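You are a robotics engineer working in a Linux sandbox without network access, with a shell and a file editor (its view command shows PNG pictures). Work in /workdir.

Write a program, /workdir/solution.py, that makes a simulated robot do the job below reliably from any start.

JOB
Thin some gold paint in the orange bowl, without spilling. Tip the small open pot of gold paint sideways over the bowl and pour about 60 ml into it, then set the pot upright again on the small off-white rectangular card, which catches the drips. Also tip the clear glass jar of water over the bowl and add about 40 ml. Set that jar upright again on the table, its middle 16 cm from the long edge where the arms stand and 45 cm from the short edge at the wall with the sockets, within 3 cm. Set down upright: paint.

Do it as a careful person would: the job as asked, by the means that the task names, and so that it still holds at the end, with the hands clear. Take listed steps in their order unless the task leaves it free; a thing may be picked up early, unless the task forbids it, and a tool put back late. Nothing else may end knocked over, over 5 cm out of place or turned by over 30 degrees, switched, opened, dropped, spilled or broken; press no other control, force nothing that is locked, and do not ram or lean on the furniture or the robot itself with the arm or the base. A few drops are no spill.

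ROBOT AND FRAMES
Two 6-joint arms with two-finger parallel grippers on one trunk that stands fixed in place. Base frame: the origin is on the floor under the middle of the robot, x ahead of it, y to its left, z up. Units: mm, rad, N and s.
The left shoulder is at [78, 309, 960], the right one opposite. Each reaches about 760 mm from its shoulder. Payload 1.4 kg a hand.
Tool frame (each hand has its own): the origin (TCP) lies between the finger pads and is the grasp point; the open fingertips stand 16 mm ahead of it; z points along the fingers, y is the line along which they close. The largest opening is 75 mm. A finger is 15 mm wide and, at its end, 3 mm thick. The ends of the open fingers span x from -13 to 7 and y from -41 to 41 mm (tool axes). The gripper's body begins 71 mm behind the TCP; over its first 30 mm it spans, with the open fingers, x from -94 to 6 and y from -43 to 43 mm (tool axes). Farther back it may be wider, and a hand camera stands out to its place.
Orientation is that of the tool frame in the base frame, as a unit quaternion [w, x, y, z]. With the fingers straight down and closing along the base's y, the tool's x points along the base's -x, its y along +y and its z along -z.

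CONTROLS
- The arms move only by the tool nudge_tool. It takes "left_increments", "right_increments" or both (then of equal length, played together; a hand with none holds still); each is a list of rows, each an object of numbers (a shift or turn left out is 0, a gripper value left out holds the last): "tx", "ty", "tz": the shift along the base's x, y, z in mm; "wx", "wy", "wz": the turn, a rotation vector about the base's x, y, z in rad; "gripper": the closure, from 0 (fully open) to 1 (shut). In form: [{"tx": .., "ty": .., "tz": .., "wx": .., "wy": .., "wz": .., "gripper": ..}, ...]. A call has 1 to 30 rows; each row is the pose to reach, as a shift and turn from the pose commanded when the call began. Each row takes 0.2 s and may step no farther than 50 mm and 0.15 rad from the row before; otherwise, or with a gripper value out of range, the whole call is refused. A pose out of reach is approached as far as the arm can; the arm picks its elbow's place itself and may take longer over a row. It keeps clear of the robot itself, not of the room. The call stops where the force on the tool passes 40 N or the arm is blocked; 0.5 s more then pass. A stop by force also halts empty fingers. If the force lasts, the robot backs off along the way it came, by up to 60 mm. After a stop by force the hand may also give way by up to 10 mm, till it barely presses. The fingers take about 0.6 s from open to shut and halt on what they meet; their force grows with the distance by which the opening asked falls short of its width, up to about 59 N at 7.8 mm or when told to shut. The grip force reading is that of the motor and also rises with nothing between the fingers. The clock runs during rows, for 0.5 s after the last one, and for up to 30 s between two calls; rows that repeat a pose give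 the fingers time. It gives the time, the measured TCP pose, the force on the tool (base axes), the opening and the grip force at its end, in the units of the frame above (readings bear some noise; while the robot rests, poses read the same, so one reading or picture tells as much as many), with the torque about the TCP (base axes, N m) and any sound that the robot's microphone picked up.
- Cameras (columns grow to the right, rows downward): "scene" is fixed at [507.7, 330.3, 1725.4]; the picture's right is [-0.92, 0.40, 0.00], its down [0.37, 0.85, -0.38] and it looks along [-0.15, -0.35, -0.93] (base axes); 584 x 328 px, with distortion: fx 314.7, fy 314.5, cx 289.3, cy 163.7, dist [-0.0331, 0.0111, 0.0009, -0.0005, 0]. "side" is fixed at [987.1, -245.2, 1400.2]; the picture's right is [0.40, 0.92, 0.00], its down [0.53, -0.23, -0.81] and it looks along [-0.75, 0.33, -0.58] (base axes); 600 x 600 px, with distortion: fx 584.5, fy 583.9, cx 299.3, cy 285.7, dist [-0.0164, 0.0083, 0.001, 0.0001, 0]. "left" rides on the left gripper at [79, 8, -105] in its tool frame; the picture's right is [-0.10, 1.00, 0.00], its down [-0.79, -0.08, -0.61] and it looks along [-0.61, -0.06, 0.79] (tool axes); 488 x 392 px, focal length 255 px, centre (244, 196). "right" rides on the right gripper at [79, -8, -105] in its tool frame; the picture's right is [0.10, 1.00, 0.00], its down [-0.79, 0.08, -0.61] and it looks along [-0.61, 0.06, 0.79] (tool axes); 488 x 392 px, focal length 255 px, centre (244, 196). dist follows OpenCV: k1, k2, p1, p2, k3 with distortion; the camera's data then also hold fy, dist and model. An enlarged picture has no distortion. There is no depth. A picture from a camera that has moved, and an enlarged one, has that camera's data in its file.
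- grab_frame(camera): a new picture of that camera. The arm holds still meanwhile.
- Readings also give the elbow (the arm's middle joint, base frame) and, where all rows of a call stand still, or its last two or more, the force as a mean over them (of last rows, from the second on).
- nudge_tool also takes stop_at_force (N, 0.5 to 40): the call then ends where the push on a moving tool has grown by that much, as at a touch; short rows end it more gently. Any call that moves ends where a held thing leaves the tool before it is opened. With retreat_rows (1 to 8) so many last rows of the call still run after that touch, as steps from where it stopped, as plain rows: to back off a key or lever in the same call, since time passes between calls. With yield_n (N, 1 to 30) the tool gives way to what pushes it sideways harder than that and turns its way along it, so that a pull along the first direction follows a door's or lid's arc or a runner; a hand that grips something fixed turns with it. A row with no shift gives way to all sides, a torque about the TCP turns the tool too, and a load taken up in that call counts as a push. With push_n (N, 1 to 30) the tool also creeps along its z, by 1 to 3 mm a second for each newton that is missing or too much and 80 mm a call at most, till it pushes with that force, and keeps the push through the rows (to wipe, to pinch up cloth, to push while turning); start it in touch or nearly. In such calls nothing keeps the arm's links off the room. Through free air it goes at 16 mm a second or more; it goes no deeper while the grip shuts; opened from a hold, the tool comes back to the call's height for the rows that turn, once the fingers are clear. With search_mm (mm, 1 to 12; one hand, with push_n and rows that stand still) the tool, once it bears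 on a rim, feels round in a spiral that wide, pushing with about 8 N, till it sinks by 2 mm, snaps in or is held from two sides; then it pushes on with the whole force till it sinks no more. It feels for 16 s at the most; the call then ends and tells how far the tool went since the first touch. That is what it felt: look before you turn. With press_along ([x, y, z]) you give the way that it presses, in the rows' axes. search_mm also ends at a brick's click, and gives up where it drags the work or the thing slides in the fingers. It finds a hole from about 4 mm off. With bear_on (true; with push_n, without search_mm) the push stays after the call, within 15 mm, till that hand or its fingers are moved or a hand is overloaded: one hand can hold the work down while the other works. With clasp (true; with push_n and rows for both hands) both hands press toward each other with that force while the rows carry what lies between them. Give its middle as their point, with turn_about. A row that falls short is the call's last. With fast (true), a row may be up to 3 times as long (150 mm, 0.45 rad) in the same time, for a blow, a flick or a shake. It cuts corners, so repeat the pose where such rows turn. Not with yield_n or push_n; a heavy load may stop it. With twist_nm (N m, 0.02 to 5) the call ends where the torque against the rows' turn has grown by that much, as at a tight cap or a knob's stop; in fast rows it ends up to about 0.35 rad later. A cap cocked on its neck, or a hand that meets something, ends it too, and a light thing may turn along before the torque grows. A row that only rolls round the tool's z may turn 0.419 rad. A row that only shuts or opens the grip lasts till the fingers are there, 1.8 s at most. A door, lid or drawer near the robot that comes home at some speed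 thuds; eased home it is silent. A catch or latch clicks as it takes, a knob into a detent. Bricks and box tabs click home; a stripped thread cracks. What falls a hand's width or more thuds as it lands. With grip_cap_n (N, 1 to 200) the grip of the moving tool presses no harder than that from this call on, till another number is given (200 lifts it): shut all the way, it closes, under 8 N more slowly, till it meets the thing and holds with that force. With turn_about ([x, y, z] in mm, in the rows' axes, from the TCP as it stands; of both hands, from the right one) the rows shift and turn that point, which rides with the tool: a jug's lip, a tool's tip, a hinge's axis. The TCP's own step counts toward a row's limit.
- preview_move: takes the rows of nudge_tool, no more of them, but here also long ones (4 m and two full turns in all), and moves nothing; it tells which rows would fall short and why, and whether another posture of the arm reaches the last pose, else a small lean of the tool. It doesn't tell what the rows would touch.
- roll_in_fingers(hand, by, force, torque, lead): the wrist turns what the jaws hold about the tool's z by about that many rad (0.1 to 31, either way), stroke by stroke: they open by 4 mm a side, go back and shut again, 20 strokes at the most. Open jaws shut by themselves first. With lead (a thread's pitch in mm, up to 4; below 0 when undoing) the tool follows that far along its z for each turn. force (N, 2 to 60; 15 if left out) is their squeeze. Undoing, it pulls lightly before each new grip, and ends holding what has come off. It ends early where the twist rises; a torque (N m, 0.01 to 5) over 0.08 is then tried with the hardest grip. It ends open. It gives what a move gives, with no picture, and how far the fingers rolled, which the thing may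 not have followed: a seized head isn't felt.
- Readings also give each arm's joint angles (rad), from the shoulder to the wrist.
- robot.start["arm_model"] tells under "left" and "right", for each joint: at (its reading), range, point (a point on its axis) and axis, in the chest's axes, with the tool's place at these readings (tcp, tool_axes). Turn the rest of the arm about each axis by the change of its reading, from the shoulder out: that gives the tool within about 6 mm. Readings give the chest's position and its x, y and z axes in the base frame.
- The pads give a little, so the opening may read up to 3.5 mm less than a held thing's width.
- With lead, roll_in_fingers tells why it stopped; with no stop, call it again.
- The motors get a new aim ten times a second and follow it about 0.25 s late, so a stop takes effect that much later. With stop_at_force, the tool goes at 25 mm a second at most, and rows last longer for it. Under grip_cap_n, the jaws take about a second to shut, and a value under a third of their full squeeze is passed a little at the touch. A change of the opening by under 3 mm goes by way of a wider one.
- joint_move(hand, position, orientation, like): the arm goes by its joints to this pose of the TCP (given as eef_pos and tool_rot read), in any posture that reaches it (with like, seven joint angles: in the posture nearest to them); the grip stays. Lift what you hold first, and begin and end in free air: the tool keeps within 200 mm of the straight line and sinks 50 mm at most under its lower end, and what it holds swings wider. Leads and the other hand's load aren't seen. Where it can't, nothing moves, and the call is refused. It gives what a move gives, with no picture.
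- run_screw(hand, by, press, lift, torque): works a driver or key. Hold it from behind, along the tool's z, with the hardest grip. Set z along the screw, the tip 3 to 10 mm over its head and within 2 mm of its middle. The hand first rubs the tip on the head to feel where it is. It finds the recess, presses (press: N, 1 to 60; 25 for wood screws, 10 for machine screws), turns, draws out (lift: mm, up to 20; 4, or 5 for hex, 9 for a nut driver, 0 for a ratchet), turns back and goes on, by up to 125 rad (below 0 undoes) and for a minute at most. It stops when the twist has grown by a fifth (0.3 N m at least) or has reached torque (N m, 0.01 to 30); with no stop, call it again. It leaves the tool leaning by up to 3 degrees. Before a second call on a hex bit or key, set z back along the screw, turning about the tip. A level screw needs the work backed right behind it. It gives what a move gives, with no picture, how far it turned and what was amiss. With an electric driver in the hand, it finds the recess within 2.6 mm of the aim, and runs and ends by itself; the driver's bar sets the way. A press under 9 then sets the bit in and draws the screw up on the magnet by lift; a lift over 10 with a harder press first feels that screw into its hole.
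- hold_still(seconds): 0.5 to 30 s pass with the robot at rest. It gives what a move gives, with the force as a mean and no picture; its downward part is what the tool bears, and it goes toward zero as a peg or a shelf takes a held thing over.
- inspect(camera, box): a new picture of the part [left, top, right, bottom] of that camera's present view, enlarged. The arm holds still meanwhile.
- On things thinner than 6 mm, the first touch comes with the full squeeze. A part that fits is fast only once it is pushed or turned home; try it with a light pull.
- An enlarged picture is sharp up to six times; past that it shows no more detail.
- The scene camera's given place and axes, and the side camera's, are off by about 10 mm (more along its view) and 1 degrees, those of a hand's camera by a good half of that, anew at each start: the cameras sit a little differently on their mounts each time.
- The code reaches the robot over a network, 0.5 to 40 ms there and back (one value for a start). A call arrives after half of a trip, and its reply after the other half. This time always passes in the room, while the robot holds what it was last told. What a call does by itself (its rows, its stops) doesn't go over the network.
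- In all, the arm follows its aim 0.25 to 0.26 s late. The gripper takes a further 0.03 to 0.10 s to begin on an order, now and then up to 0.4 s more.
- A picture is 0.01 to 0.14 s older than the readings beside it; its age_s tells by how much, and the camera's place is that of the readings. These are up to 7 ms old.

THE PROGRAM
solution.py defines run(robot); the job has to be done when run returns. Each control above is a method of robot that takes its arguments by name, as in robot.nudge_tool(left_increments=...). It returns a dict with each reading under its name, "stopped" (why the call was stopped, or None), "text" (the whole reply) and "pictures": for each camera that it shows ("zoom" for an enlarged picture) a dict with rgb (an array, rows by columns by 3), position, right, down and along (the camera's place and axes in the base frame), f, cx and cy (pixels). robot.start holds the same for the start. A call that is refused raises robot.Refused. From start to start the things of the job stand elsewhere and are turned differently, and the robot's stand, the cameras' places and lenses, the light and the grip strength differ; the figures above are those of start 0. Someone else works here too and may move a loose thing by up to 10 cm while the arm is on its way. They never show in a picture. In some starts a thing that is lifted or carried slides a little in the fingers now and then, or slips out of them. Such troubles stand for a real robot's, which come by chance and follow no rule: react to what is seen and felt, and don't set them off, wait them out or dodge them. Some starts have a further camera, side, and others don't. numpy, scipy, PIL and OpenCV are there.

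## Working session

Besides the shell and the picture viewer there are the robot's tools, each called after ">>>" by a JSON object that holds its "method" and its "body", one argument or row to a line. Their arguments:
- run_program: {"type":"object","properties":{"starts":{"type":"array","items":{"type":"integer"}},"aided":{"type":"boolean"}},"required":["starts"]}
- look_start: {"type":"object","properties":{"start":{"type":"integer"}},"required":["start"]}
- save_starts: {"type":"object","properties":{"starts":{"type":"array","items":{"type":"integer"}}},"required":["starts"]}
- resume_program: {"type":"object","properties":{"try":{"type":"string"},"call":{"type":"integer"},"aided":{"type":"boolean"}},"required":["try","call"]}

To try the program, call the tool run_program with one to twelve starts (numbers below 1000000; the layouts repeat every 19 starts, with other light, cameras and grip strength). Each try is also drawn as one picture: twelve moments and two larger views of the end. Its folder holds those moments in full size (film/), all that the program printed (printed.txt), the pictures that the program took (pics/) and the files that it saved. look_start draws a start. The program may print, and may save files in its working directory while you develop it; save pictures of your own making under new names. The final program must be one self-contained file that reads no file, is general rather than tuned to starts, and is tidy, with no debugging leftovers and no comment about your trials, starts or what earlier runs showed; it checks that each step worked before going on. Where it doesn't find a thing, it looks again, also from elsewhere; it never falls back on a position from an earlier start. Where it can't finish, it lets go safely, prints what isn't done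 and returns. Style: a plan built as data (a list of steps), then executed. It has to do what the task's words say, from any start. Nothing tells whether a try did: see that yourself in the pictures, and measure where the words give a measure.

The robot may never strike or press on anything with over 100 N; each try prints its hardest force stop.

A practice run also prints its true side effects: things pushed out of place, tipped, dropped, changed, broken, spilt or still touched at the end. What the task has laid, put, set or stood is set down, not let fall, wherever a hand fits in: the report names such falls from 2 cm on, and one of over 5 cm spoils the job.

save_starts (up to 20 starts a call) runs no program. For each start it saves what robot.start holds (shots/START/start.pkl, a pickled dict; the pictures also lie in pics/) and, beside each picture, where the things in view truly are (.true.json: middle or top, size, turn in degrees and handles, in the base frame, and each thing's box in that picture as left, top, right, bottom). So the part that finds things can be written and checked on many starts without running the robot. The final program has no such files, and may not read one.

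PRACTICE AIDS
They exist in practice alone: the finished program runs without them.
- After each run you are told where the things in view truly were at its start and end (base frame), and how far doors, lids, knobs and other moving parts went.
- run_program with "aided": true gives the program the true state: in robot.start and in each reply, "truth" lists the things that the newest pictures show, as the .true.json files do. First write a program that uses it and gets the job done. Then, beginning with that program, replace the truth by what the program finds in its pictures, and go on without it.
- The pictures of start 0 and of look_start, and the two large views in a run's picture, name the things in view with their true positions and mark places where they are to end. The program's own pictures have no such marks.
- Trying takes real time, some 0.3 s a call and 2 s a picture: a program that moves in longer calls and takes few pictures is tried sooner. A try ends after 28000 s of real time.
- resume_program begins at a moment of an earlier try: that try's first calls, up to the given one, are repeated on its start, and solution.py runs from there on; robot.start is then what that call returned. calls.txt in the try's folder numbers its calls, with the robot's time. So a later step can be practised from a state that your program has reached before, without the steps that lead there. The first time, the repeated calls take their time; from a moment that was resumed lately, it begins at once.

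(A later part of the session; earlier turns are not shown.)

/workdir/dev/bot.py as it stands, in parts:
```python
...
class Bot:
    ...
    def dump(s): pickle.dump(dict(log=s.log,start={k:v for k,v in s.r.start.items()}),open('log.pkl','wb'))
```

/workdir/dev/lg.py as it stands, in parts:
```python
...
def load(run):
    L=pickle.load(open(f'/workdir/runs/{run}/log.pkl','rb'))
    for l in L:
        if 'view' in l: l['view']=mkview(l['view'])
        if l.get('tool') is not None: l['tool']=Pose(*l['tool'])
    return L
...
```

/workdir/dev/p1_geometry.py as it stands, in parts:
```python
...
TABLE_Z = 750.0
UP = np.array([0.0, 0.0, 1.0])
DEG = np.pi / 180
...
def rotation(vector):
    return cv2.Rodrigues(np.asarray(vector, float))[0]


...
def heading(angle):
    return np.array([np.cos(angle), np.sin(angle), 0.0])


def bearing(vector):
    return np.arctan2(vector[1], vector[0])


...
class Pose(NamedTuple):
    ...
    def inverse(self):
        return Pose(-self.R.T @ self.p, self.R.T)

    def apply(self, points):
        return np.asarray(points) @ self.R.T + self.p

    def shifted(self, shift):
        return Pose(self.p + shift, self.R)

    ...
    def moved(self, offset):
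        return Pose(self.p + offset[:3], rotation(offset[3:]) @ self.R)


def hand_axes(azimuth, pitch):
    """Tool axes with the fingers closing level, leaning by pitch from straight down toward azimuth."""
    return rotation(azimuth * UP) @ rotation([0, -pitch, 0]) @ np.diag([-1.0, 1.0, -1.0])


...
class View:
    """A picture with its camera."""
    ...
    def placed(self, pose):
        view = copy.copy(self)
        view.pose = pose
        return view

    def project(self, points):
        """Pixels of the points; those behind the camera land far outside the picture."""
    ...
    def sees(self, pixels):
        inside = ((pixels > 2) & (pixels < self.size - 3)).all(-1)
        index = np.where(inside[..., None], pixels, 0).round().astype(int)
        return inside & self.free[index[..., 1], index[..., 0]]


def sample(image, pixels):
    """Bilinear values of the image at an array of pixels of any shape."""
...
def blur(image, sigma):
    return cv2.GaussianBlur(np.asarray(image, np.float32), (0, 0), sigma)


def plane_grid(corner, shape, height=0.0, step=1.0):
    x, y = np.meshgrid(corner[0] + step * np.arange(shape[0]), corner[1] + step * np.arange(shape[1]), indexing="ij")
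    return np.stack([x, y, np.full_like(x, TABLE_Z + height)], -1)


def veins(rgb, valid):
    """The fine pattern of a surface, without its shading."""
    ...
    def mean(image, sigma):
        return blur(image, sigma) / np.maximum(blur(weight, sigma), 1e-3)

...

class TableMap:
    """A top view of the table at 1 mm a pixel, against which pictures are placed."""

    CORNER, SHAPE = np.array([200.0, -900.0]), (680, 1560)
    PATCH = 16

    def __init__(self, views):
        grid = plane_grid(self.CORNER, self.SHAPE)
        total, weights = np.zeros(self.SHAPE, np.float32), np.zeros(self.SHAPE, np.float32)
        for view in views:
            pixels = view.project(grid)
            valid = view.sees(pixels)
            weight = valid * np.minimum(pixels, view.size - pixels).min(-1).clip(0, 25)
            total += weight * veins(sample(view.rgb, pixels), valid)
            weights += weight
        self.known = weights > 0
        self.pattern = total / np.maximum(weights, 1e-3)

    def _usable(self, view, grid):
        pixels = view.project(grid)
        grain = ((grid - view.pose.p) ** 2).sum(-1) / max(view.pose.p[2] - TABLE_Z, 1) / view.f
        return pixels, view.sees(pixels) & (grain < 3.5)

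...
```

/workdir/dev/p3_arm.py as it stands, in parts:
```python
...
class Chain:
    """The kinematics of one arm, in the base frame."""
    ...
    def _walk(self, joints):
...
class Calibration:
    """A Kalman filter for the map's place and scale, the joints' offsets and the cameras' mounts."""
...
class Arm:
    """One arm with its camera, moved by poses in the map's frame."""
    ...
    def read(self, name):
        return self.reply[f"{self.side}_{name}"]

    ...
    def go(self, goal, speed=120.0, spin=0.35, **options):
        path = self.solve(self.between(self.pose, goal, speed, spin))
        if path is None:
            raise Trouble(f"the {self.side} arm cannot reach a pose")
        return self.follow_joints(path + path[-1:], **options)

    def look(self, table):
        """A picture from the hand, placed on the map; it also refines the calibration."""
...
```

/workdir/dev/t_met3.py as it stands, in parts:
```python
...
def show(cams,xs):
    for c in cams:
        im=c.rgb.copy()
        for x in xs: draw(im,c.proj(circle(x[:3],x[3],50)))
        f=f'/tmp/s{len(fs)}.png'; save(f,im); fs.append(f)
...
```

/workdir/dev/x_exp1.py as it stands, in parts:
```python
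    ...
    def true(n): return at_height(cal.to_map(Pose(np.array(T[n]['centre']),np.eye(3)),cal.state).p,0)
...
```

```bash
cd /workdir/dev; cat p1_geometry.py p2_find.py p3_arm.py > core.py; cat > t_probe.py <<'E'
import pickle,numpy as np,re
from core import *
np.set_printoptions(precision=1,suppress=True,linewidth=170)
P=pickle.load(open('../runs/007_start0/probe.pkl','rb'))
st=pickle.load(open('../shots/0/start.pkl','rb'))
ch=Chain(st,'right'); print(ch.points, ch.tool.p)
rows=[]
for poses,r in P:
    m=re.search(r"\(row (\d+): the arm would meet the robot's body; short by ([\d.]+) mm",r['text'])
    if not m: continue
    k=int(m[1])-1; s=float(m[2])
    if k==0: continue
    a,b=Pose(*poses[k-1]),Pose(*poses[k]); p=b.shifted((a.p-b.p)/10*s)
    q=ch.home
    for pp in poses[:k]:
        qq=ch.inverse(Pose(*pp),q); q=q if qq is None else qq
    q=ch.inverse(p,q)
    if q is None: continue
    _,pts,ax=ch._walk(q)
    rows.append((p,q,pts))
pickle.dump([(tuple(p),q,pts) for p,q,pts in rows],open('probe_rows.pkl','wb'))
for p,q,pts in rows[:45]: print(p.p,'q',q/DEG,'j4',pts[3],'j5',pts[4],'j6',pts[5],'cam',p.apply([84,-8,-112]))
E
python3 t_probe.py
```

```text
[[  60.  -300.2  919.1]
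 [  78.1 -291.7  960. ]
 [ 101.  -280.9 1222.8]
 [ 327.8 -174.4 1252.1]
 [ 364.2 -157.4 1178.5]
 [ 328.6 -173.8 1142.9]] [ 285.3 -172.5 1011.6]
[ 323.7 -189.5  855.7] q [ 55.2  38.8 116.6  57.8 166.7  59.2] j4 [255.4 -19.5 968.1] j5 [251.2 -25.7 884.6] j6 [257.9 -76.1 899.4] cam [ 184.9 -170.8  849.2]
[ 228.7 -130.8  780.4] q [ 24.2   6.7 163.3 -15.   47.6 -55.3] j4 [ 199.  -237.8  991.3] j5 [ 260.2 -210.4  941. ] j6 [ 227.8 -198.8  900.8] cam [ 235.1 -270.4  792.9]
[ 237.4 -373.6  874.6] q [  8.9 -48.1 169.1  19.8 121.3 -20.9] j4 [ 123.6 -290.3 1061.7] j5 [ 200.1 -278.5 1029.4] j6 [ 191.5 -298.3  981. ] cam [ 103.6 -367.9  916. ]
[ 323.8 -311.8  784. ] q [  3.4   7.1 171.5 -45.3 102.3  11.4] j4 [ 178.4 -293.2  978.6] j5 [ 259.2 -288.5  956.7] j6 [ 257.7 -296.1  904.3] cam [ 186.3 -287.4  796.5]
[ 246.  -252.5  848. ] q [ 25.2 -32.6 161.8  21.8 110.4  32.1] j4 [ 155.4 -255.2 1074.1] j5 [ 219.2 -225.2 1028.7] j6 [ 207.8 -244.2  980.6] cam [ 114.3 -232.2  891.6]
[ 278.  -298.9  904.6] q [ 11.3 -46.5 159.6  22.1 109.1  18.2] j4 [ 135.8 -285.  1101. ] j5 [ 214.5 -269.3 1076.5] j6 [ 212.4 -281.5 1025. ] cam [ 141.2 -270.9  917.2]
[ 267.6 -268.2  812.3] q [-15.3 -13.  167.    1.4  47.4 -55.8] j4 [ 177.6 -332.4 1023.4] j5 [ 242.  -350.1  972.7] j6 [ 224.1 -320.4  932.7] cam [ 184.6 -380.5  824.8]
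[ 232.6 -366.8  807.8] q [-18.5 -18.8 163.5  11.1  96.7  14.5] j4 [ 178.9 -339.9 1044.5] j5 [ 241.8 -361.1  993.2] j6 [ 219.9 -358.   945.1] cam [ 126.3 -303.5  873.8]
[ 267.2 -255.   890. ] q [ 11.6 -24.8 145.5  34.5  88.   -4.3] j4 [ 207.4 -269.8 1126.4] j5 [ 273.1 -256.4 1076. ] j6 [ 252.3 -259.4 1027.4] cam [ 151.  -297.6  956. ]
[ 264.6 -182.6  784. ] q [ 27.6   1.6 155.8  -1.2  82.4 -16.7] j4 [ 216.9 -218.2 1020.9] j5 [ 275.5 -187.7  969.3] j6 [ 253.8 -193.7  921.3] cam [ 184.5 -276.8  850. ]
[318.9 -97.2 828.2] q [ 54.3  15.5 130.8  19.5 136.4  70.8] j4 [ 221.4  -75.7 1043.9] j5 [254.4 -30.  981.9] j6 [256.2 -71.1 948.6] cam [187.1 -51.1 840.7]
[255.5 -87.3 816.2] q [ 43.3  -2.7 164.2 -28.8  80.5  -8.7] j4 [ 163.4 -202.7 1010.4] j5 [ 222.5 -147.2  989.2] j6 [ 217.6 -143.7  936.6] cam [ 184.5 -207.6  828.8]
[ 243.7 -322.4  881.6] q [  1.8 -70.1 170.3  33.8  86.4 -60.6] j4 [  83.5 -299.4 1065.4] j5 [ 164.1 -297.  1042.5] j6 [ 161.9 -294.8  989.6] cam [ 145.6 -409.4  931.2]
[ 270.7 -312.6  894.5] q [ -1.3 -25.1 144.5  36.3  96.   12.9] j4 [ 210.9 -303.7 1131.3] j5 [ 277.4 -305.3 1080.2] j6 [ 255.7 -308.4 1031.9] cam [ 149.6 -287.2  960.5]
[ 258.9 -350.1  907.4] q [-11.8 -27.5 142.7  40.6  96.4  14. ] j4 [ 202.2 -329.9 1144.1] j5 [ 267.1 -343.6 1092.9] j6 [ 245.1 -343.  1044.7] cam [ 145.4 -300.8  973.4]
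[ 233.2 -171.1  896.2] q [ 45.6 -47.9 162.1  19.8 105.2  14.2] j4 [ 110.4 -248.7 1091.4] j5 [ 167.  -191.1 1068.6] j6 [ 171.5 -199.6 1016.5] cam [ 110.1 -237.   908.7]
[ 303.5 -391.4  840.2] q [-11.5 -18.3 165.7 -12.5 108.8  17.9] j4 [ 177.3 -324.  1036.4] j5 [ 255.9 -340.  1012.1] j6 [ 249.4 -350.3  960.6] cam [ 187.7 -313.4  852.7]
[ 190.6 -154.   893.2] q [ 91.7 -41.6 168.3  20.  135.  -33.5] j4 [  57.7 -223.2 1059.2] j5 [  55.7 -149.6 1019.1] j6 [  81.1 -168.1  976.5] cam [ 152.5 -274.1  954.7]
[ 283.1 -105.6  828.2] q [ 40.4  -5.5 162.1 -24.6  88.4  -1.5] j4 [ 171.9 -204.9 1021.6] j5 [ 233.9 -152.2 1001.5] j6 [ 233.  -151.6  948.6] cam [ 185.9 -205.9  840.7]
[ 209.9 -191.7  984.2] q [ 95.1 -68.2 163.1  35.7 154.8 -26.4] j4 [  57.8 -276.3 1096.8] j5 [  50.7 -194.8 1078.6] j6 [  83.7 -206.2 1038.8] cam [ 137.8 -311.9  987. ]
[ 258.8 -239.   877.2] q [ 46.1 -11.4 146.3  33.5 128.7   5.7] j4 [ 187.4 -167.9 1088.2] j5 [ 224.6 -129.5 1023.6] j6 [ 217.4 -168.7  988.7] cam [ 138.7 -262.2  945.7]
[321.7 -17.8 850. ] q [ 60.8  21.4 116.5  24.6 135.4  66. ] j4 [ 218.9  -16.5 1064.5] j5 [ 248.3   35.8 1005.9] j6 [255.4  -2.8 970.4] cam [183.9   5.  862.5]
[ 249.4 -221.6  872.9] q [ 58.9  -7.5 149.7  30.3 140.2  12.9] j4 [ 154.6 -143.5 1064.9] j5 [ 179.9 -101.7  996.8] j6 [ 184.4 -146.7  969.1] cam [ 122.5 -251.6  924.7]
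[ 277.  -263.8  890.6] q [  9.2 -33.2 152.7  25.5  89.2  -1.2] j4 [ 176.7 -281.4 1112.6] j5 [ 250.6 -269.6 1074.7] j6 [ 238.5 -270.9 1023.2] cam [ 147.7 -296.1  934.1]
[ 317.7 -384.2  807.6] q [-21.1  -2.2 156.1  -8.1  82.  -11.6] j4 [ 220.  -361.9 1030.2] j5 [ 289.3 -388.7  991.3] j6 [ 278.9 -379.3  940.2] cam [ 184.7 -375.8  851.2]
[ 228.8 -185.6  825.1] q [ 20.3 -17.8 159.8  16.6  61.7 -50.3] j4 [ 189.  -252.5 1055.4] j5 [ 249.  -230.5 1001. ] j6 [ 219.3 -223.6  957.7] cam [ 204.5 -316.7  868.7]
[ 264.  -329.2  908.4] q [  5.8 -30.8 146.2  38.2 113.5  25.1] j4 [ 191.3 -286.9 1135.7] j5 [ 259.2 -280.2 1087. ] j6 [ 239.7 -296.2 1040.4] cam [ 145.7 -270.1  955.1]
[ 195.5 -146.4  909.4] q [ 19.7 -70.3 172.4  26.9  40.7 -68.4] j4 [  82.2 -292.2 1056.2] j5 [ 159.8 -264.6 1040.4] j6 [ 144.2 -241.8  995.2] cam [ 219.4 -284.1  898.5]
[ 240.6 -149.8  821.1] q [ 23.5 -15.9 168.9 -11.3  58.6 -33.3] j4 [ 163.2 -255.3 1023. ] j5 [ 233.8 -224.8  989.5] j6 [ 215.1 -212.8  941.5] cam [ 195.8 -282.1  833.7]
[ 265.4 -274.5  862.1] q [  9.  -23.  151.2  27.3  95.2  11.4] j4 [ 204.8 -277.3 1098.7] j5 [ 270.6 -267.  1047.8] j6 [ 250.  -273.5  999.4] cam [ 141.7 -274.9  928.1]
[ 257.6 -120.7  855.6] q [ 75.6   4.1 165.5 -34.  143.9 -28.6] j4 [  95.3 -162.5  993.2] j5 [115.2 -85.1 968.1] j6 [ 139.4 -105.3  925.6] cam [ 166.4 -224.1  881.1]
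[ 258.1 -272.6  867.8] q [ 25.1 -39.7 163.2  19.8 108.7  -7.7] j4 [ 140.5 -262.5 1078. ] j5 [ 209.3 -230.4 1042.3] j6 [ 203.4 -245.6  991.9] cam [ 130.2 -312.9  908.8]
[ 323.9 -347.   783.4] q [-11.    8.1 171.5 -47.5  88.   -1.8] j4 [ 176.8 -322.8  976.8] j5 [ 256.7 -338.4  956.7] j6 [ 256.7 -337.1  903.8] cam [ 184.8 -334.7  795.9]
[ 325.2 -339.   851.7] q [ 23.    3.7 170.3 -45.7 139.7 -25.8] j4 [ 172.7 -252.4  986.2] j5 [ 248.7 -220.2  971.4] j6 [ 253.2 -247.5  926.2] cam [ 185.3 -336.4  860.7]
[ 283.9 -203.1  790.3] q [ 18.6  -2.7 162.9 -13.5  78.4 -17. ] j4 [ 199.3 -253.3 1013.5] j5 [ 269.1 -230.   973.4] j6 [ 253.4 -227.7  922.8] cam [ 185.6 -293.1  833.9]
[ 272.  -231.   918.9] q [ 28.4 -45.6 156.1  24.4 108.4  17.4] j4 [ 131.9 -261.3 1115. ] j5 [ 202.5 -223.1 1090.9] j6 [ 204.2 -234.8 1039.3] cam [ 133.3 -246.9  931.4]
[ 225.  -209.9  827.8] q [ 11.1 -16.1 156.8  28.2  56.6 -70.5] j4 [ 205.6 -271.7 1061.9] j5 [ 257.6 -261.7  996.8] j6 [ 221.4 -248.9  960.4] cam [ 221.  -343.2  871.4]
[324.2  -5.2 843.3] q [ 60.9  21.9 118.2  17.  133.4  58.4] j4 [ 216.6  -19.1 1055.4] j5 [ 248.4   37.8 1002.7] j6 [256.7   2.9 963.7] cam [184.8   3.4 855.8]
[ 244.9 -334.3  802.8] q [-40.5   0.2 157.4  25.1  42.  -93.5] j4 [ 189.3 -410.4 1020.6] j5 [ 216.7 -434.   944.9] j6 [ 202.9 -387.7  923.2] cam [ 165.1 -448.9  815.3]
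[ 225.  -167.1  834.8] q [ 14.3 -17.1 161.6  14.5  45.8 -61.1] j4 [ 189.4 -267.2 1047.7] j5 [ 250.9 -251.7  992.9] j6 [ 217.9 -234.7  955.2] cam [ 218.4 -306.6  847.3]
[ 229.1 -139.9  805.1] q [ 21.6  -3.1 161.9  -2.2  46.8 -57.7] j4 [ 199.5 -244.8 1016.8] j5 [ 260.6 -220.7  964.7] j6 [ 227.5 -207.8  925.5] cam [ 233.9 -279.5  817.6]
[ 247.8 -363.   835.5] q [-14.1 -32.1 165.7  12.3  98.4  12.2] j4 [ 155.6 -324.2 1058.2] j5 [ 227.6 -342.4 1019.2] j6 [ 213.6 -344.1  968.1] cam [ 127.4 -305.8  879.1]
[ 285.1 -320.5  804.2] q [-28.   -3.7 162.5  -0.2  46.  -60.4] j4 [ 190.3 -369.6 1016.9] j5 [ 246.6 -399.7  962.6] j6 [ 233.9 -365.1  924.6] cam [ 185.4 -418.3  816.8]
[ 237.6 -227.2  854. ] q [ 26.  -25.5 154.4  28.   99.8  21.8] j4 [ 181.1 -241.  1091.3] j5 [ 239.9 -212.4 1038.8] j6 [ 222.1 -227.7  991.3] cam [ 114.5 -240.   920. ]
[ 231.6 -201.3  844.8] q [ 28.8 -34.8 164.4  15.5  87.7  -3.3] j4 [ 144.5 -253.8 1066.9] j5 [ 210.1 -217.9 1028.9] j6 [ 198.6 -222.4  977.4] cam [ 124.  -280.1  888.4]
```

```bash
cd /workdir/dev; cat > t_probe2.py <<'E'
import pickle,numpy as np,re
from core import *
np.set_printoptions(precision=1,suppress=True,linewidth=170)
rows=pickle.load(open('probe_rows.pkl','rb'))
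foot=np.array([60,-300.2])
out=[]
for p,q,pts in rows:
    p=Pose(*p); c=p.apply([84,-8,-112])
    beam=np.hypot(max(c[0]-135,0),max(c[2]-860,0))-52
    own=np.linalg.norm(c[:2]-foot)-95
    out.append((min(beam,own),beam,own,*c,*p.p,*(q/DEG)))
out=np.array(sorted(out,reverse=True)); print(len(out)); print(out[:14])
E
python3 t_probe2.py; python3 - <<'E'
import json,glob
for i in range(19):
    T={t['name']:t for t in json.load(open(glob.glob(f'/workdir/shots/{i}/pics/*scene*.true.json')[0]))} if False else None
print(glob.glob('/workdir/shots/3/**',recursive=True))
print(open(glob.glob('/workdir/shots/3/**/*scene*true.json',recursive=True)[0]).read()[:1500])
E
```

```text
126
[[  62.3   62.3   94.8  249.3 -287.4  830.3  227.4 -155.9  786.8   26.2    1.6  156.     8.8   57.4  -65.9]
 [  48.1   48.1   82.6  235.1 -270.4  792.9  228.7 -130.8  780.4   24.2    6.7  163.3  -15.    47.6  -55.3]
 [  46.9   46.9   80.1  233.9 -279.5  817.6  229.1 -139.9  805.1   21.6   -3.1  161.9   -2.2   46.8  -57.7]
 [  43.5   43.5   75.6  230.5 -305.1  838.5  230.  -171.8  795.    22.5   -4.3  159.1    8.3   58.9  -59.5]
 [  40.8   40.8   65.2  219.4 -284.1  898.5  195.5 -146.4  909.4   19.7  -70.3  172.4   26.9   40.7  -68.4]
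 [  35.3   35.3   85.   188.8 -425.9  928.7  271.6 -314.5  908.4  -20.4  -72.2  172.5   26.7   54.8  -79.8]
 [  34.7   34.7   71.6  221.  -343.2  871.4  225.  -209.9  827.8   11.1  -16.1  156.8   28.2   56.6  -70.5]
 [  31.4   31.4   63.5  218.4 -306.6  847.3  225.  -167.1  834.8   14.3  -17.1  161.6   14.5   45.8  -61.1]
 [  31.4   41.8   31.4  182.5 -268.9  941.   258.1 -175.6  868.6   67.5  -15.3  164.5   -1.2  133.7  -39.7]
 [  29.    29.    62.2  216.  -319.7  859.9  232.4 -187.4  816.3   18.6  -13.2  159.1   15.3   59.9  -55.8]
 [  20.    20.    43.7  145.6 -409.4  931.2  243.7 -322.4  881.6    1.8  -70.1  170.3   33.8   86.4  -60.6]
 [  18.1   18.1   50.5  204.5 -316.7  868.7  228.8 -185.6  825.1   20.3  -17.8  159.8   16.6   61.7  -50.3]
 [   9.6    9.6   10.9  155.5 -254.5  918.1  207.2 -142.1  852.1   44.7  -18.7  151.2   23.5   82.9  -15.4]
 [   8.8    8.8   42.   195.8 -282.1  833.7  240.6 -149.8  821.1   23.5  -15.9  168.9  -11.3   58.6  -33.3]]
['/workdir/shots/3/', '/workdir/shots/3/start.pkl', '/workdir/shots/3/pics', '/workdir/shots/3/pics/000_scene.png', '/workdir/shots/3/pics/000_left.json', '/workdir/shots/3/pics/000_left.png', '/workdir/shots/3/pics/000_side.true.json', '/workdir/shots/3/pics/000_scene.json', '/workdir/shots/3/pics/000_scene.true.json', '/workdir/shots/3/pics/000_right.true.json', '/workdir/shots/3/pics/000_right.png', '/workdir/shots/3/pics/000_left.true.json', '/workdir/shots/3/pics/000_side.json', '/workdir/shots/3/pics/000_right.json', '/workdir/shots/3/pics/000_side.png']
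{"time_s": 0.0, "things": [{"name": "poster paint jar", "centre": [504.0, 88.0, 793.0], "size": [60.0, 60.0, 86.0], "yaw": 29.0, "tilt": 0, "foot_top_z": [750.0, 836.0], "box": [304, 223, 324, 244]}, {"name": "bead bowl", "centre": [514.0, -149.0, 775.0], "size": [120.0, 117.0, 51.0], "yaw": 27.0, "tilt": 0, "foot_top_z": [750.0, 801.0], "box": [219, 204, 258, 243]}, {"name": "cardboard gift tag", "centre": [543.0, 256.0, 751.0], "size": [120.0, 72.0, 3.0], "yaw": 110.0, "tilt": 0, "foot_top_z": [750.0, 753.0], "box": [345, 240, 385, 269]}, {"name": "rinsing jar", "centre": [382.0, -245.0, 795.0], "size": [72.0, 71.0, 90.0], "yaw": -88.0, "tilt": 0, "foot_top_z": [750.0, 840.0], "box": [204, 165, 230, 191]}, {"name": "craft table front", "top": [445.0, 20.0, 750.0], "size": [1200.0, 230.0], "yaw": -90.0}, {"name": "lid", "centre": [380.0, 170.0, 757.0], "size": [51.0, 51.0, 15.0], "yaw": -90.0, "tilt": 0, "foot_top_z": [750.0, 765.0], "box": [336, 192, 352, 208]}]}
```

```bash
cd /workdir/dev; cat > t_col.py <<'E'
import pickle,json,glob,numpy as np
from core import *
np.set_printoptions(precision=2,suppress=True,linewidth=170)
def chroma(rgb):
    l=np.log(rgb.astype(np.float32)+12); c=np.stack([l[...,0]-l[...,1],l[...,1]-l[...,2],l.mean(-1)],-1)
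    m=rgb.min(-1); ok=m>np.percentile(m,70)
    return c-np.median(c[ok],0)
R={}
for i in range(38):
    st=pickle.load(open(f'../shots/{i}/start.pkl','rb'))
    v=View(st['pictures']['scene']); c=chroma(v.rgb)
    for t in json.load(open(f'../shots/{i}/pics/000_scene.true.json'))['things']:
        if 'box' not in t: continue
        b=t['box']; u=np.array([b[0]+b[2],b[1]+b[3]])/2-0.5
        px=u+np.mgrid[-2:3,-2:3].reshape(2,-1).T*(2 if 'bowl' in t['name'] or 'tag' in t['name'] else 0.8)
        R.setdefault(t['name'],[]).append(np.median(sample(c,px),0))
for k,v in R.items():
    v=np.array(v); print(k,len(v)); print(np.percentile(v,[0,10,25,50,75,90,100],axis=0).T)
E
python3 t_col.py
```

```text
poster paint jar 38
[[ 0.01  0.24  0.24  0.25  0.26  0.26  0.27]
 [ 0.01  0.93  1.01  1.04  1.07  1.07  1.17]
 [-1.06 -0.8  -0.72 -0.65 -0.57 -0.54 -0.45]]
bead bowl 38
[[ 0.45  0.47  0.48  0.5   0.51  0.51  0.53]
 [ 0.44  0.5   0.57  0.61  0.66  0.69  0.7 ]
 [-1.14 -0.88 -0.85 -0.75 -0.64 -0.56 -0.5 ]]
cardboard gift tag 38
[[ 0.04  0.05  0.05  0.05  0.05  0.05  0.05]
 [ 0.06  0.06  0.07  0.07  0.07  0.07  0.08]
 [-0.3  -0.21 -0.09 -0.04 -0.    0.06  0.13]]
rinsing jar 38
[[-0.07 -0.06 -0.06 -0.05 -0.05 -0.02  0.02]
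 [-0.01 -0.01 -0.01 -0.    0.    0.01  0.01]
 [-0.99 -0.66 -0.63 -0.52 -0.38 -0.3  -0.18]]
lid 35
[[ 0.02  0.15  0.21  0.22  0.23  0.23  0.25]
 [-0.01  0.3   0.52  0.63  0.67  0.7   0.77]
 [-1.06 -0.98 -0.88 -0.79 -0.48 -0.41 -0.22]]
glue gun 11
[[-0.    0.01  0.02  0.02  0.03  0.03  0.04]
 [-0.03  0.    0.03  0.05  0.05  0.07  0.07]
 [ 0.05  0.16  0.17  0.18  0.25  0.27  0.3 ]]
plain cardboard petal 4
[[ 0.18  0.19  0.19  0.19  0.2   0.2   0.2 ]
 [ 0.3   0.31  0.31  0.32  0.32  0.32  0.32]
 [-0.43 -0.43 -0.43 -0.41 -0.38 -0.36 -0.34]]
glue gun stand 5
[[-0.    0.01  0.02  0.03  0.04  0.08  0.11]
 [ 0.06  0.06  0.06  0.07  0.09  0.12  0.14]
 [-1.1  -0.95 -0.71 -0.4   0.01  0.12  0.19]]
loaded glue stick 9
[[-0.01 -0.01 -0.01 -0.    0.    0.    0.01]
 [-0.01 -0.01 -0.01 -0.01  0.    0.    0.01]
 [-0.14 -0.09 -0.07 -0.02  0.02  0.04  0.12]]
```

```bash
cd /workdir/dev; python3 - <<'E'
s=open('p1_geometry.py').read()
old=s[s.index("class TableMap:"):s.index("    def _usable")]
new='''class TableMap:
    """A top view of the table at 1 mm a pixel, against which pictures are placed."""

    CORNER, SHAPE = np.array([200.0, -900.0]), (680, 1560)
    PATCH = 16

    def __init__(self, top):
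        self.known = top.free
        self.pattern = veins(top.rgb, top.free)

'''
s=s.replace(old,new)
add='''def top_view(whole, parts):
    """One sharp picture of the table, as if taken straight down, from enlarged parts of a whole one."""
    grid = plane_grid(TableMap.CORNER, TableMap.SHAPE)
    coarse = sample(whole.rgb, whole.project(grid)).astype(np.float32)
    total, weights = 0.01 * coarse, np.full(TableMap.SHAPE, 0.01, np.float32)
    for part in parts:
        pixels = part.project(grid)
        weight = np.minimum(pixels, part.size - 1 - pixels).min(-1).clip(0, 25).astype(np.float32)
        if weight.any():
            fine = sample(part.rgb, pixels).astype(np.float32)
            exposure = blur(coarse * weight[..., None], 40) / (blur(fine * weight[..., None], 40) + 1e-3)
            total += weight[..., None] * fine * exposure
            weights += weight
    eye = whole.pose.p
    cy, cx = eye[:2] - TableMap.CORNER + 0.5
    top = View(dict(rgb=(total / weights[..., None]).clip(0, 255), position=eye, right=[0, 1, 0], down=[1, 0, 0],
                    along=[0, 0, -1], f=eye[2] - TABLE_Z, cx=cx, cy=cy))
    top.free = weights > 1
    return top


'''
s=s.replace("class TableMap:",add+"class TableMap:")
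open('p1_geometry.py','w').write(s)
E
cat > p2_find.py <<'E'


# ---------------------------------------------------------------- finding things

class Ring(NamedTuple):
    """A level circle on a thing: an edge, or a stripe of half width band. Only its near arc may show."""
    height: float
    radius: float
    band: float = 0.0
    arc: float = np.pi

    def lines(self, eye):
        angles = bearing(eye) + np.linspace(-self.arc, self.arc, int(13 * self.arc))
        return [np.c_[self.radius * np.cos(angles), self.radius * np.sin(angles), np.full(len(angles), self.height)]]


class Wall(NamedTuple):
    """An upright round wall, which shows as two straight lines."""
    low: float
    high: float
    radius: float
    band: float = 0.0

    def lines(self, eye):
        half = np.arccos(self.radius / max(np.hypot(*eye[:2]), self.radius))
        heights = np.linspace(self.low, self.high, 11)[:, None] * UP
        return [self.radius * heading(bearing(eye) + side * half) + heights for side in (-1, 1)]


class Sheet(NamedTuple):
    """A level rectangle."""
    height: float
    length: float
    width: float
    band: float = 0.0

    def lines(self, eye):
        corners = np.array([[1, 1, 2], [-1, 1, 2], [-1, -1, 2], [1, -1, 2]]) * [self.length, self.width, self.height] / 2
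        return [np.linspace(a, b, 17)[2:-2] for a, b in zip(corners, np.roll(corners, 1, 0))]


class Thing(NamedTuple):
    """The size and looks of a thing. Its colour, given with its spread, fills the first of its parts."""
    name: str
    radius: float
    height: float
    colour: tuple
    parts: tuple
    yaws: tuple = (0.0,)


BOWL = Thing("bowl", 59.5, 51, ((0.50, 0.60), (0.12, 0.25)), (Ring(51, 58.3),))
POT = Thing("paint pot", 30, 86, ((0.25, 1.05), (0.09, 0.25)),
            (Ring(50, 26.5), Ring(70, 23.5, 1.2), Ring(3, 27, arc=1.3), Wall(3, 50, 27.5)))
JAR = Thing("water jar", 36, 90, ((-0.06, 0.0), (0.03, 0.035)),
            (Ring(41.6, 32.5), Ring(88, 31.3, 1.8), Ring(0.5, 35, arc=1.3), Wall(5, 75, 36)))
CARD = Thing("card", 70, 3, ((0.05, 0.07), (0.018, 0.03)), (Sheet(3, 120, 72),), tuple(np.arange(12) * 15 * DEG))
LID = Thing("lid", 26, 15, ((0.22, 0.65), (0.06, 0.15)), (Ring(15, 25.5),))


class Sighting(NamedTuple):
    pose: Pose
    score: float


def likeness(view, thing):
    """How near each pixel is to the thing's colour, 0 to 1, with the table taken as grey."""
    shade = blur(np.log(view.rgb + 12.0), 1.0)
    chroma = shade[..., :2] - shade[..., 1:]
    light = np.where(view.free, view.rgb.min(-1), 0)
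    chroma -= np.median(chroma[light >= np.percentile(light[view.free], 65)], 0)
    colour, spread = thing.colour
    return np.exp(-0.5 * (((chroma - colour) / spread) ** 2).sum(-1)).astype(np.float32)


def outline(thing, pose, eye):
    """The short pieces of line that the thing shows to the eye: their middles, spans and bands."""
    pieces = []
    for part in thing.parts:
        for line in part.lines(pose.inverse().apply(eye)):
            line = pose.apply(line)
            pieces.append(np.c_[(line[1:] + line[:-1]) / 2, line[1:] - line[:-1], np.full(len(line) - 1, part.band)])
    pieces = np.vstack(pieces)
    return pieces[:, :3], pieces[:, 3:6], pieces[:, 6]


def outline_scores(view, shade, thing, pose, offsets, softness):
    """How well the picture shows the thing's outline, 0 to 1, for each offset from the pose."""
    middles, spans, bands = outline(thing, pose, view.pose.p)
    along = view.project(middles + spans / 2) - view.project(middles - spans / 2)
    lengths = np.linalg.norm(along, axis=-1)
    scale = view.f / np.linalg.norm(middles - view.pose.p, axis=-1)
    along *= (np.maximum(1.0, scale * np.maximum(1.6 * bands, softness)) / (lengths + 1e-6))[:, None]
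    across = along[:, ::-1] * [1, -1]
    turns = Rotation.from_rotvec(offsets[:, 3:]).as_matrix()
    pivot = pose.apply(thing.height / 2 * UP)
    pixels = view.project((middles - pivot) @ turns.transpose(0, 2, 1) + pivot + offsets[:, None, :3])
    middle, left, right, ahead, behind = (sample(shade, pixels + step) for step in (0, across, -across, along, -along))
    edge = np.linalg.norm(left - right, axis=-1)
    stripe = np.sqrt(np.maximum(0, ((middle - left) * (middle - right)).sum(-1))) - 0.25 * edge
    contrast = np.maximum(0, np.where(bands > 0, stripe, edge) - 0.7 * np.linalg.norm(ahead - behind, axis=-1))
    shown = view.sees(pixels) * lengths
    return (shown * contrast / (contrast + 0.08)).sum(1) / np.maximum(shown.sum(1), 0.45 * lengths.sum())


def fit(view, thing, pose, freedoms, reach):
    """The pose that best explains the picture, within reach along the freedoms (rows of shift and turn)."""
    raw = np.log(view.rgb + 12.0)
    scale = view.f / np.linalg.norm(pose.p - view.pose.p)
    for step, count in ((1.5, int(reach / 1.5)), (0.6, 3), (0.2, 3)):
        grid = np.mgrid[(slice(-count, count + 1),) * len(freedoms)].reshape(len(freedoms), -1).T
        offsets = step * grid @ freedoms
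        softness = max(0.7 * step, 0.5)
        scores = outline_scores(view, blur(raw, max(0.6, 0.7 * softness * scale)), thing, pose, offsets, softness)
        middle = Pose(thing.height / 2 * UP, np.eye(3))
        pose = (pose @ middle).moved(offsets[scores.argmax()]) @ middle.inverse()
    return Sighting(pose, scores.max())


def on_table(thing):
    """The freedoms of a thing that stands on the table."""
    return np.diag([1, 1, 0, 0, 0, 0.02])[[0, 1, 5] if len(thing.yaws) > 1 else [0, 1]]


def colour_scores(view, like, thing, centres, yaw):
    """How much more of the thing's colour there is inside its first part than around it, at each centre."""
    rim = np.vstack(thing.parts[0].lines(np.ones(3)))[::2] @ rotation(yaw * UP).T
    shares = []
    for size in (0.8, 1.35):
        pixels = view.project(centres[:, None] + rim * [size, size, 1])
        shown = view.sees(pixels)
        shares.append((sample(like, pixels) * shown).sum(1) / np.maximum(shown.sum(1), 0.5 * len(rim)))
    return shares[0] - shares[1]


def search(view, thing, centres):
    """The likeliest pose of the thing, standing near one of the centres, or None."""
    like = likeness(view, thing)
    near = sample(blur(like, 8), view.project(centres + thing.parts[0].height * UP)) > 0.03
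    centres = centres[near]
    if not len(centres):
        return None
    scores = np.array([colour_scores(view, like, thing, centres, yaw) for yaw in thing.yaws])
    sightings = []
    while len(sightings) < 3 and scores.max() > 0.12:
        turn, index = np.unravel_index(scores.argmax(), scores.shape)
        guess = Pose(centres[index], rotation(thing.yaws[turn] * UP))
        pose, score = fit(view, thing, guess, on_table(thing), 10)
        sightings.append((Sighting(pose, score),scores.max()))
        scores[:, np.linalg.norm(centres - centres[index], axis=1) < 30] = 0
    return sightings
E
cat > x_collect.py <<'E'
import pickle, time
def run(robot):
    cal=Calibration(); A={s:Arm(robot,s,cal) for s in ('left','right')}; LOG=[]
    def keep(tag,view,a=None,**k):
        LOG.append(dict(tag=tag,view=dict(vars(view),pose=tuple(view.pose),free=None),tool=None if a is None else tuple(a.pose),**k))
    for a in A.values():
        sg=1 if a.side=='left' else -1; az=sg*35*DEG
        a.go(Pose(a.foot+265*heading(az)+270*UP,hand_axes(az,15*DEG)))
    r=robot.grab_frame(camera='scene'); whole=View(r['pictures']['scene']); keep('whole',whole,truth=r['truth'])
    tiles=[View(robot.inspect(camera='scene',box=[i*189,j*106,i*189+206,j*106+116])['pictures']['zoom']) for i in range(3) for j in range(3)]
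    for t in tiles: keep('tile',t)
    table=TableMap(top_view(whole,tiles))
    a=A['right']
    keep('park',a.look(table),a,n=a.placed_views)
    for az,pitch,p in ((-35,25,(370,-350,980)),(-65,25,(400,-400,980))):
        a.go(Pose(np.array(p,float),hand_axes(az*DEG,pitch*DEG))); keep('wall',a.look(table),a,n=a.placed_views)
    pickle.dump(LOG,open('log.pkl','wb'))
E
cat p1_geometry.py p2_find.py p3_arm.py x_collect.py > ../solution.py; cat p1_geometry.py p2_find.py p3_arm.py > core.py; python3 -c "import core"
```

```text
(no output)
```

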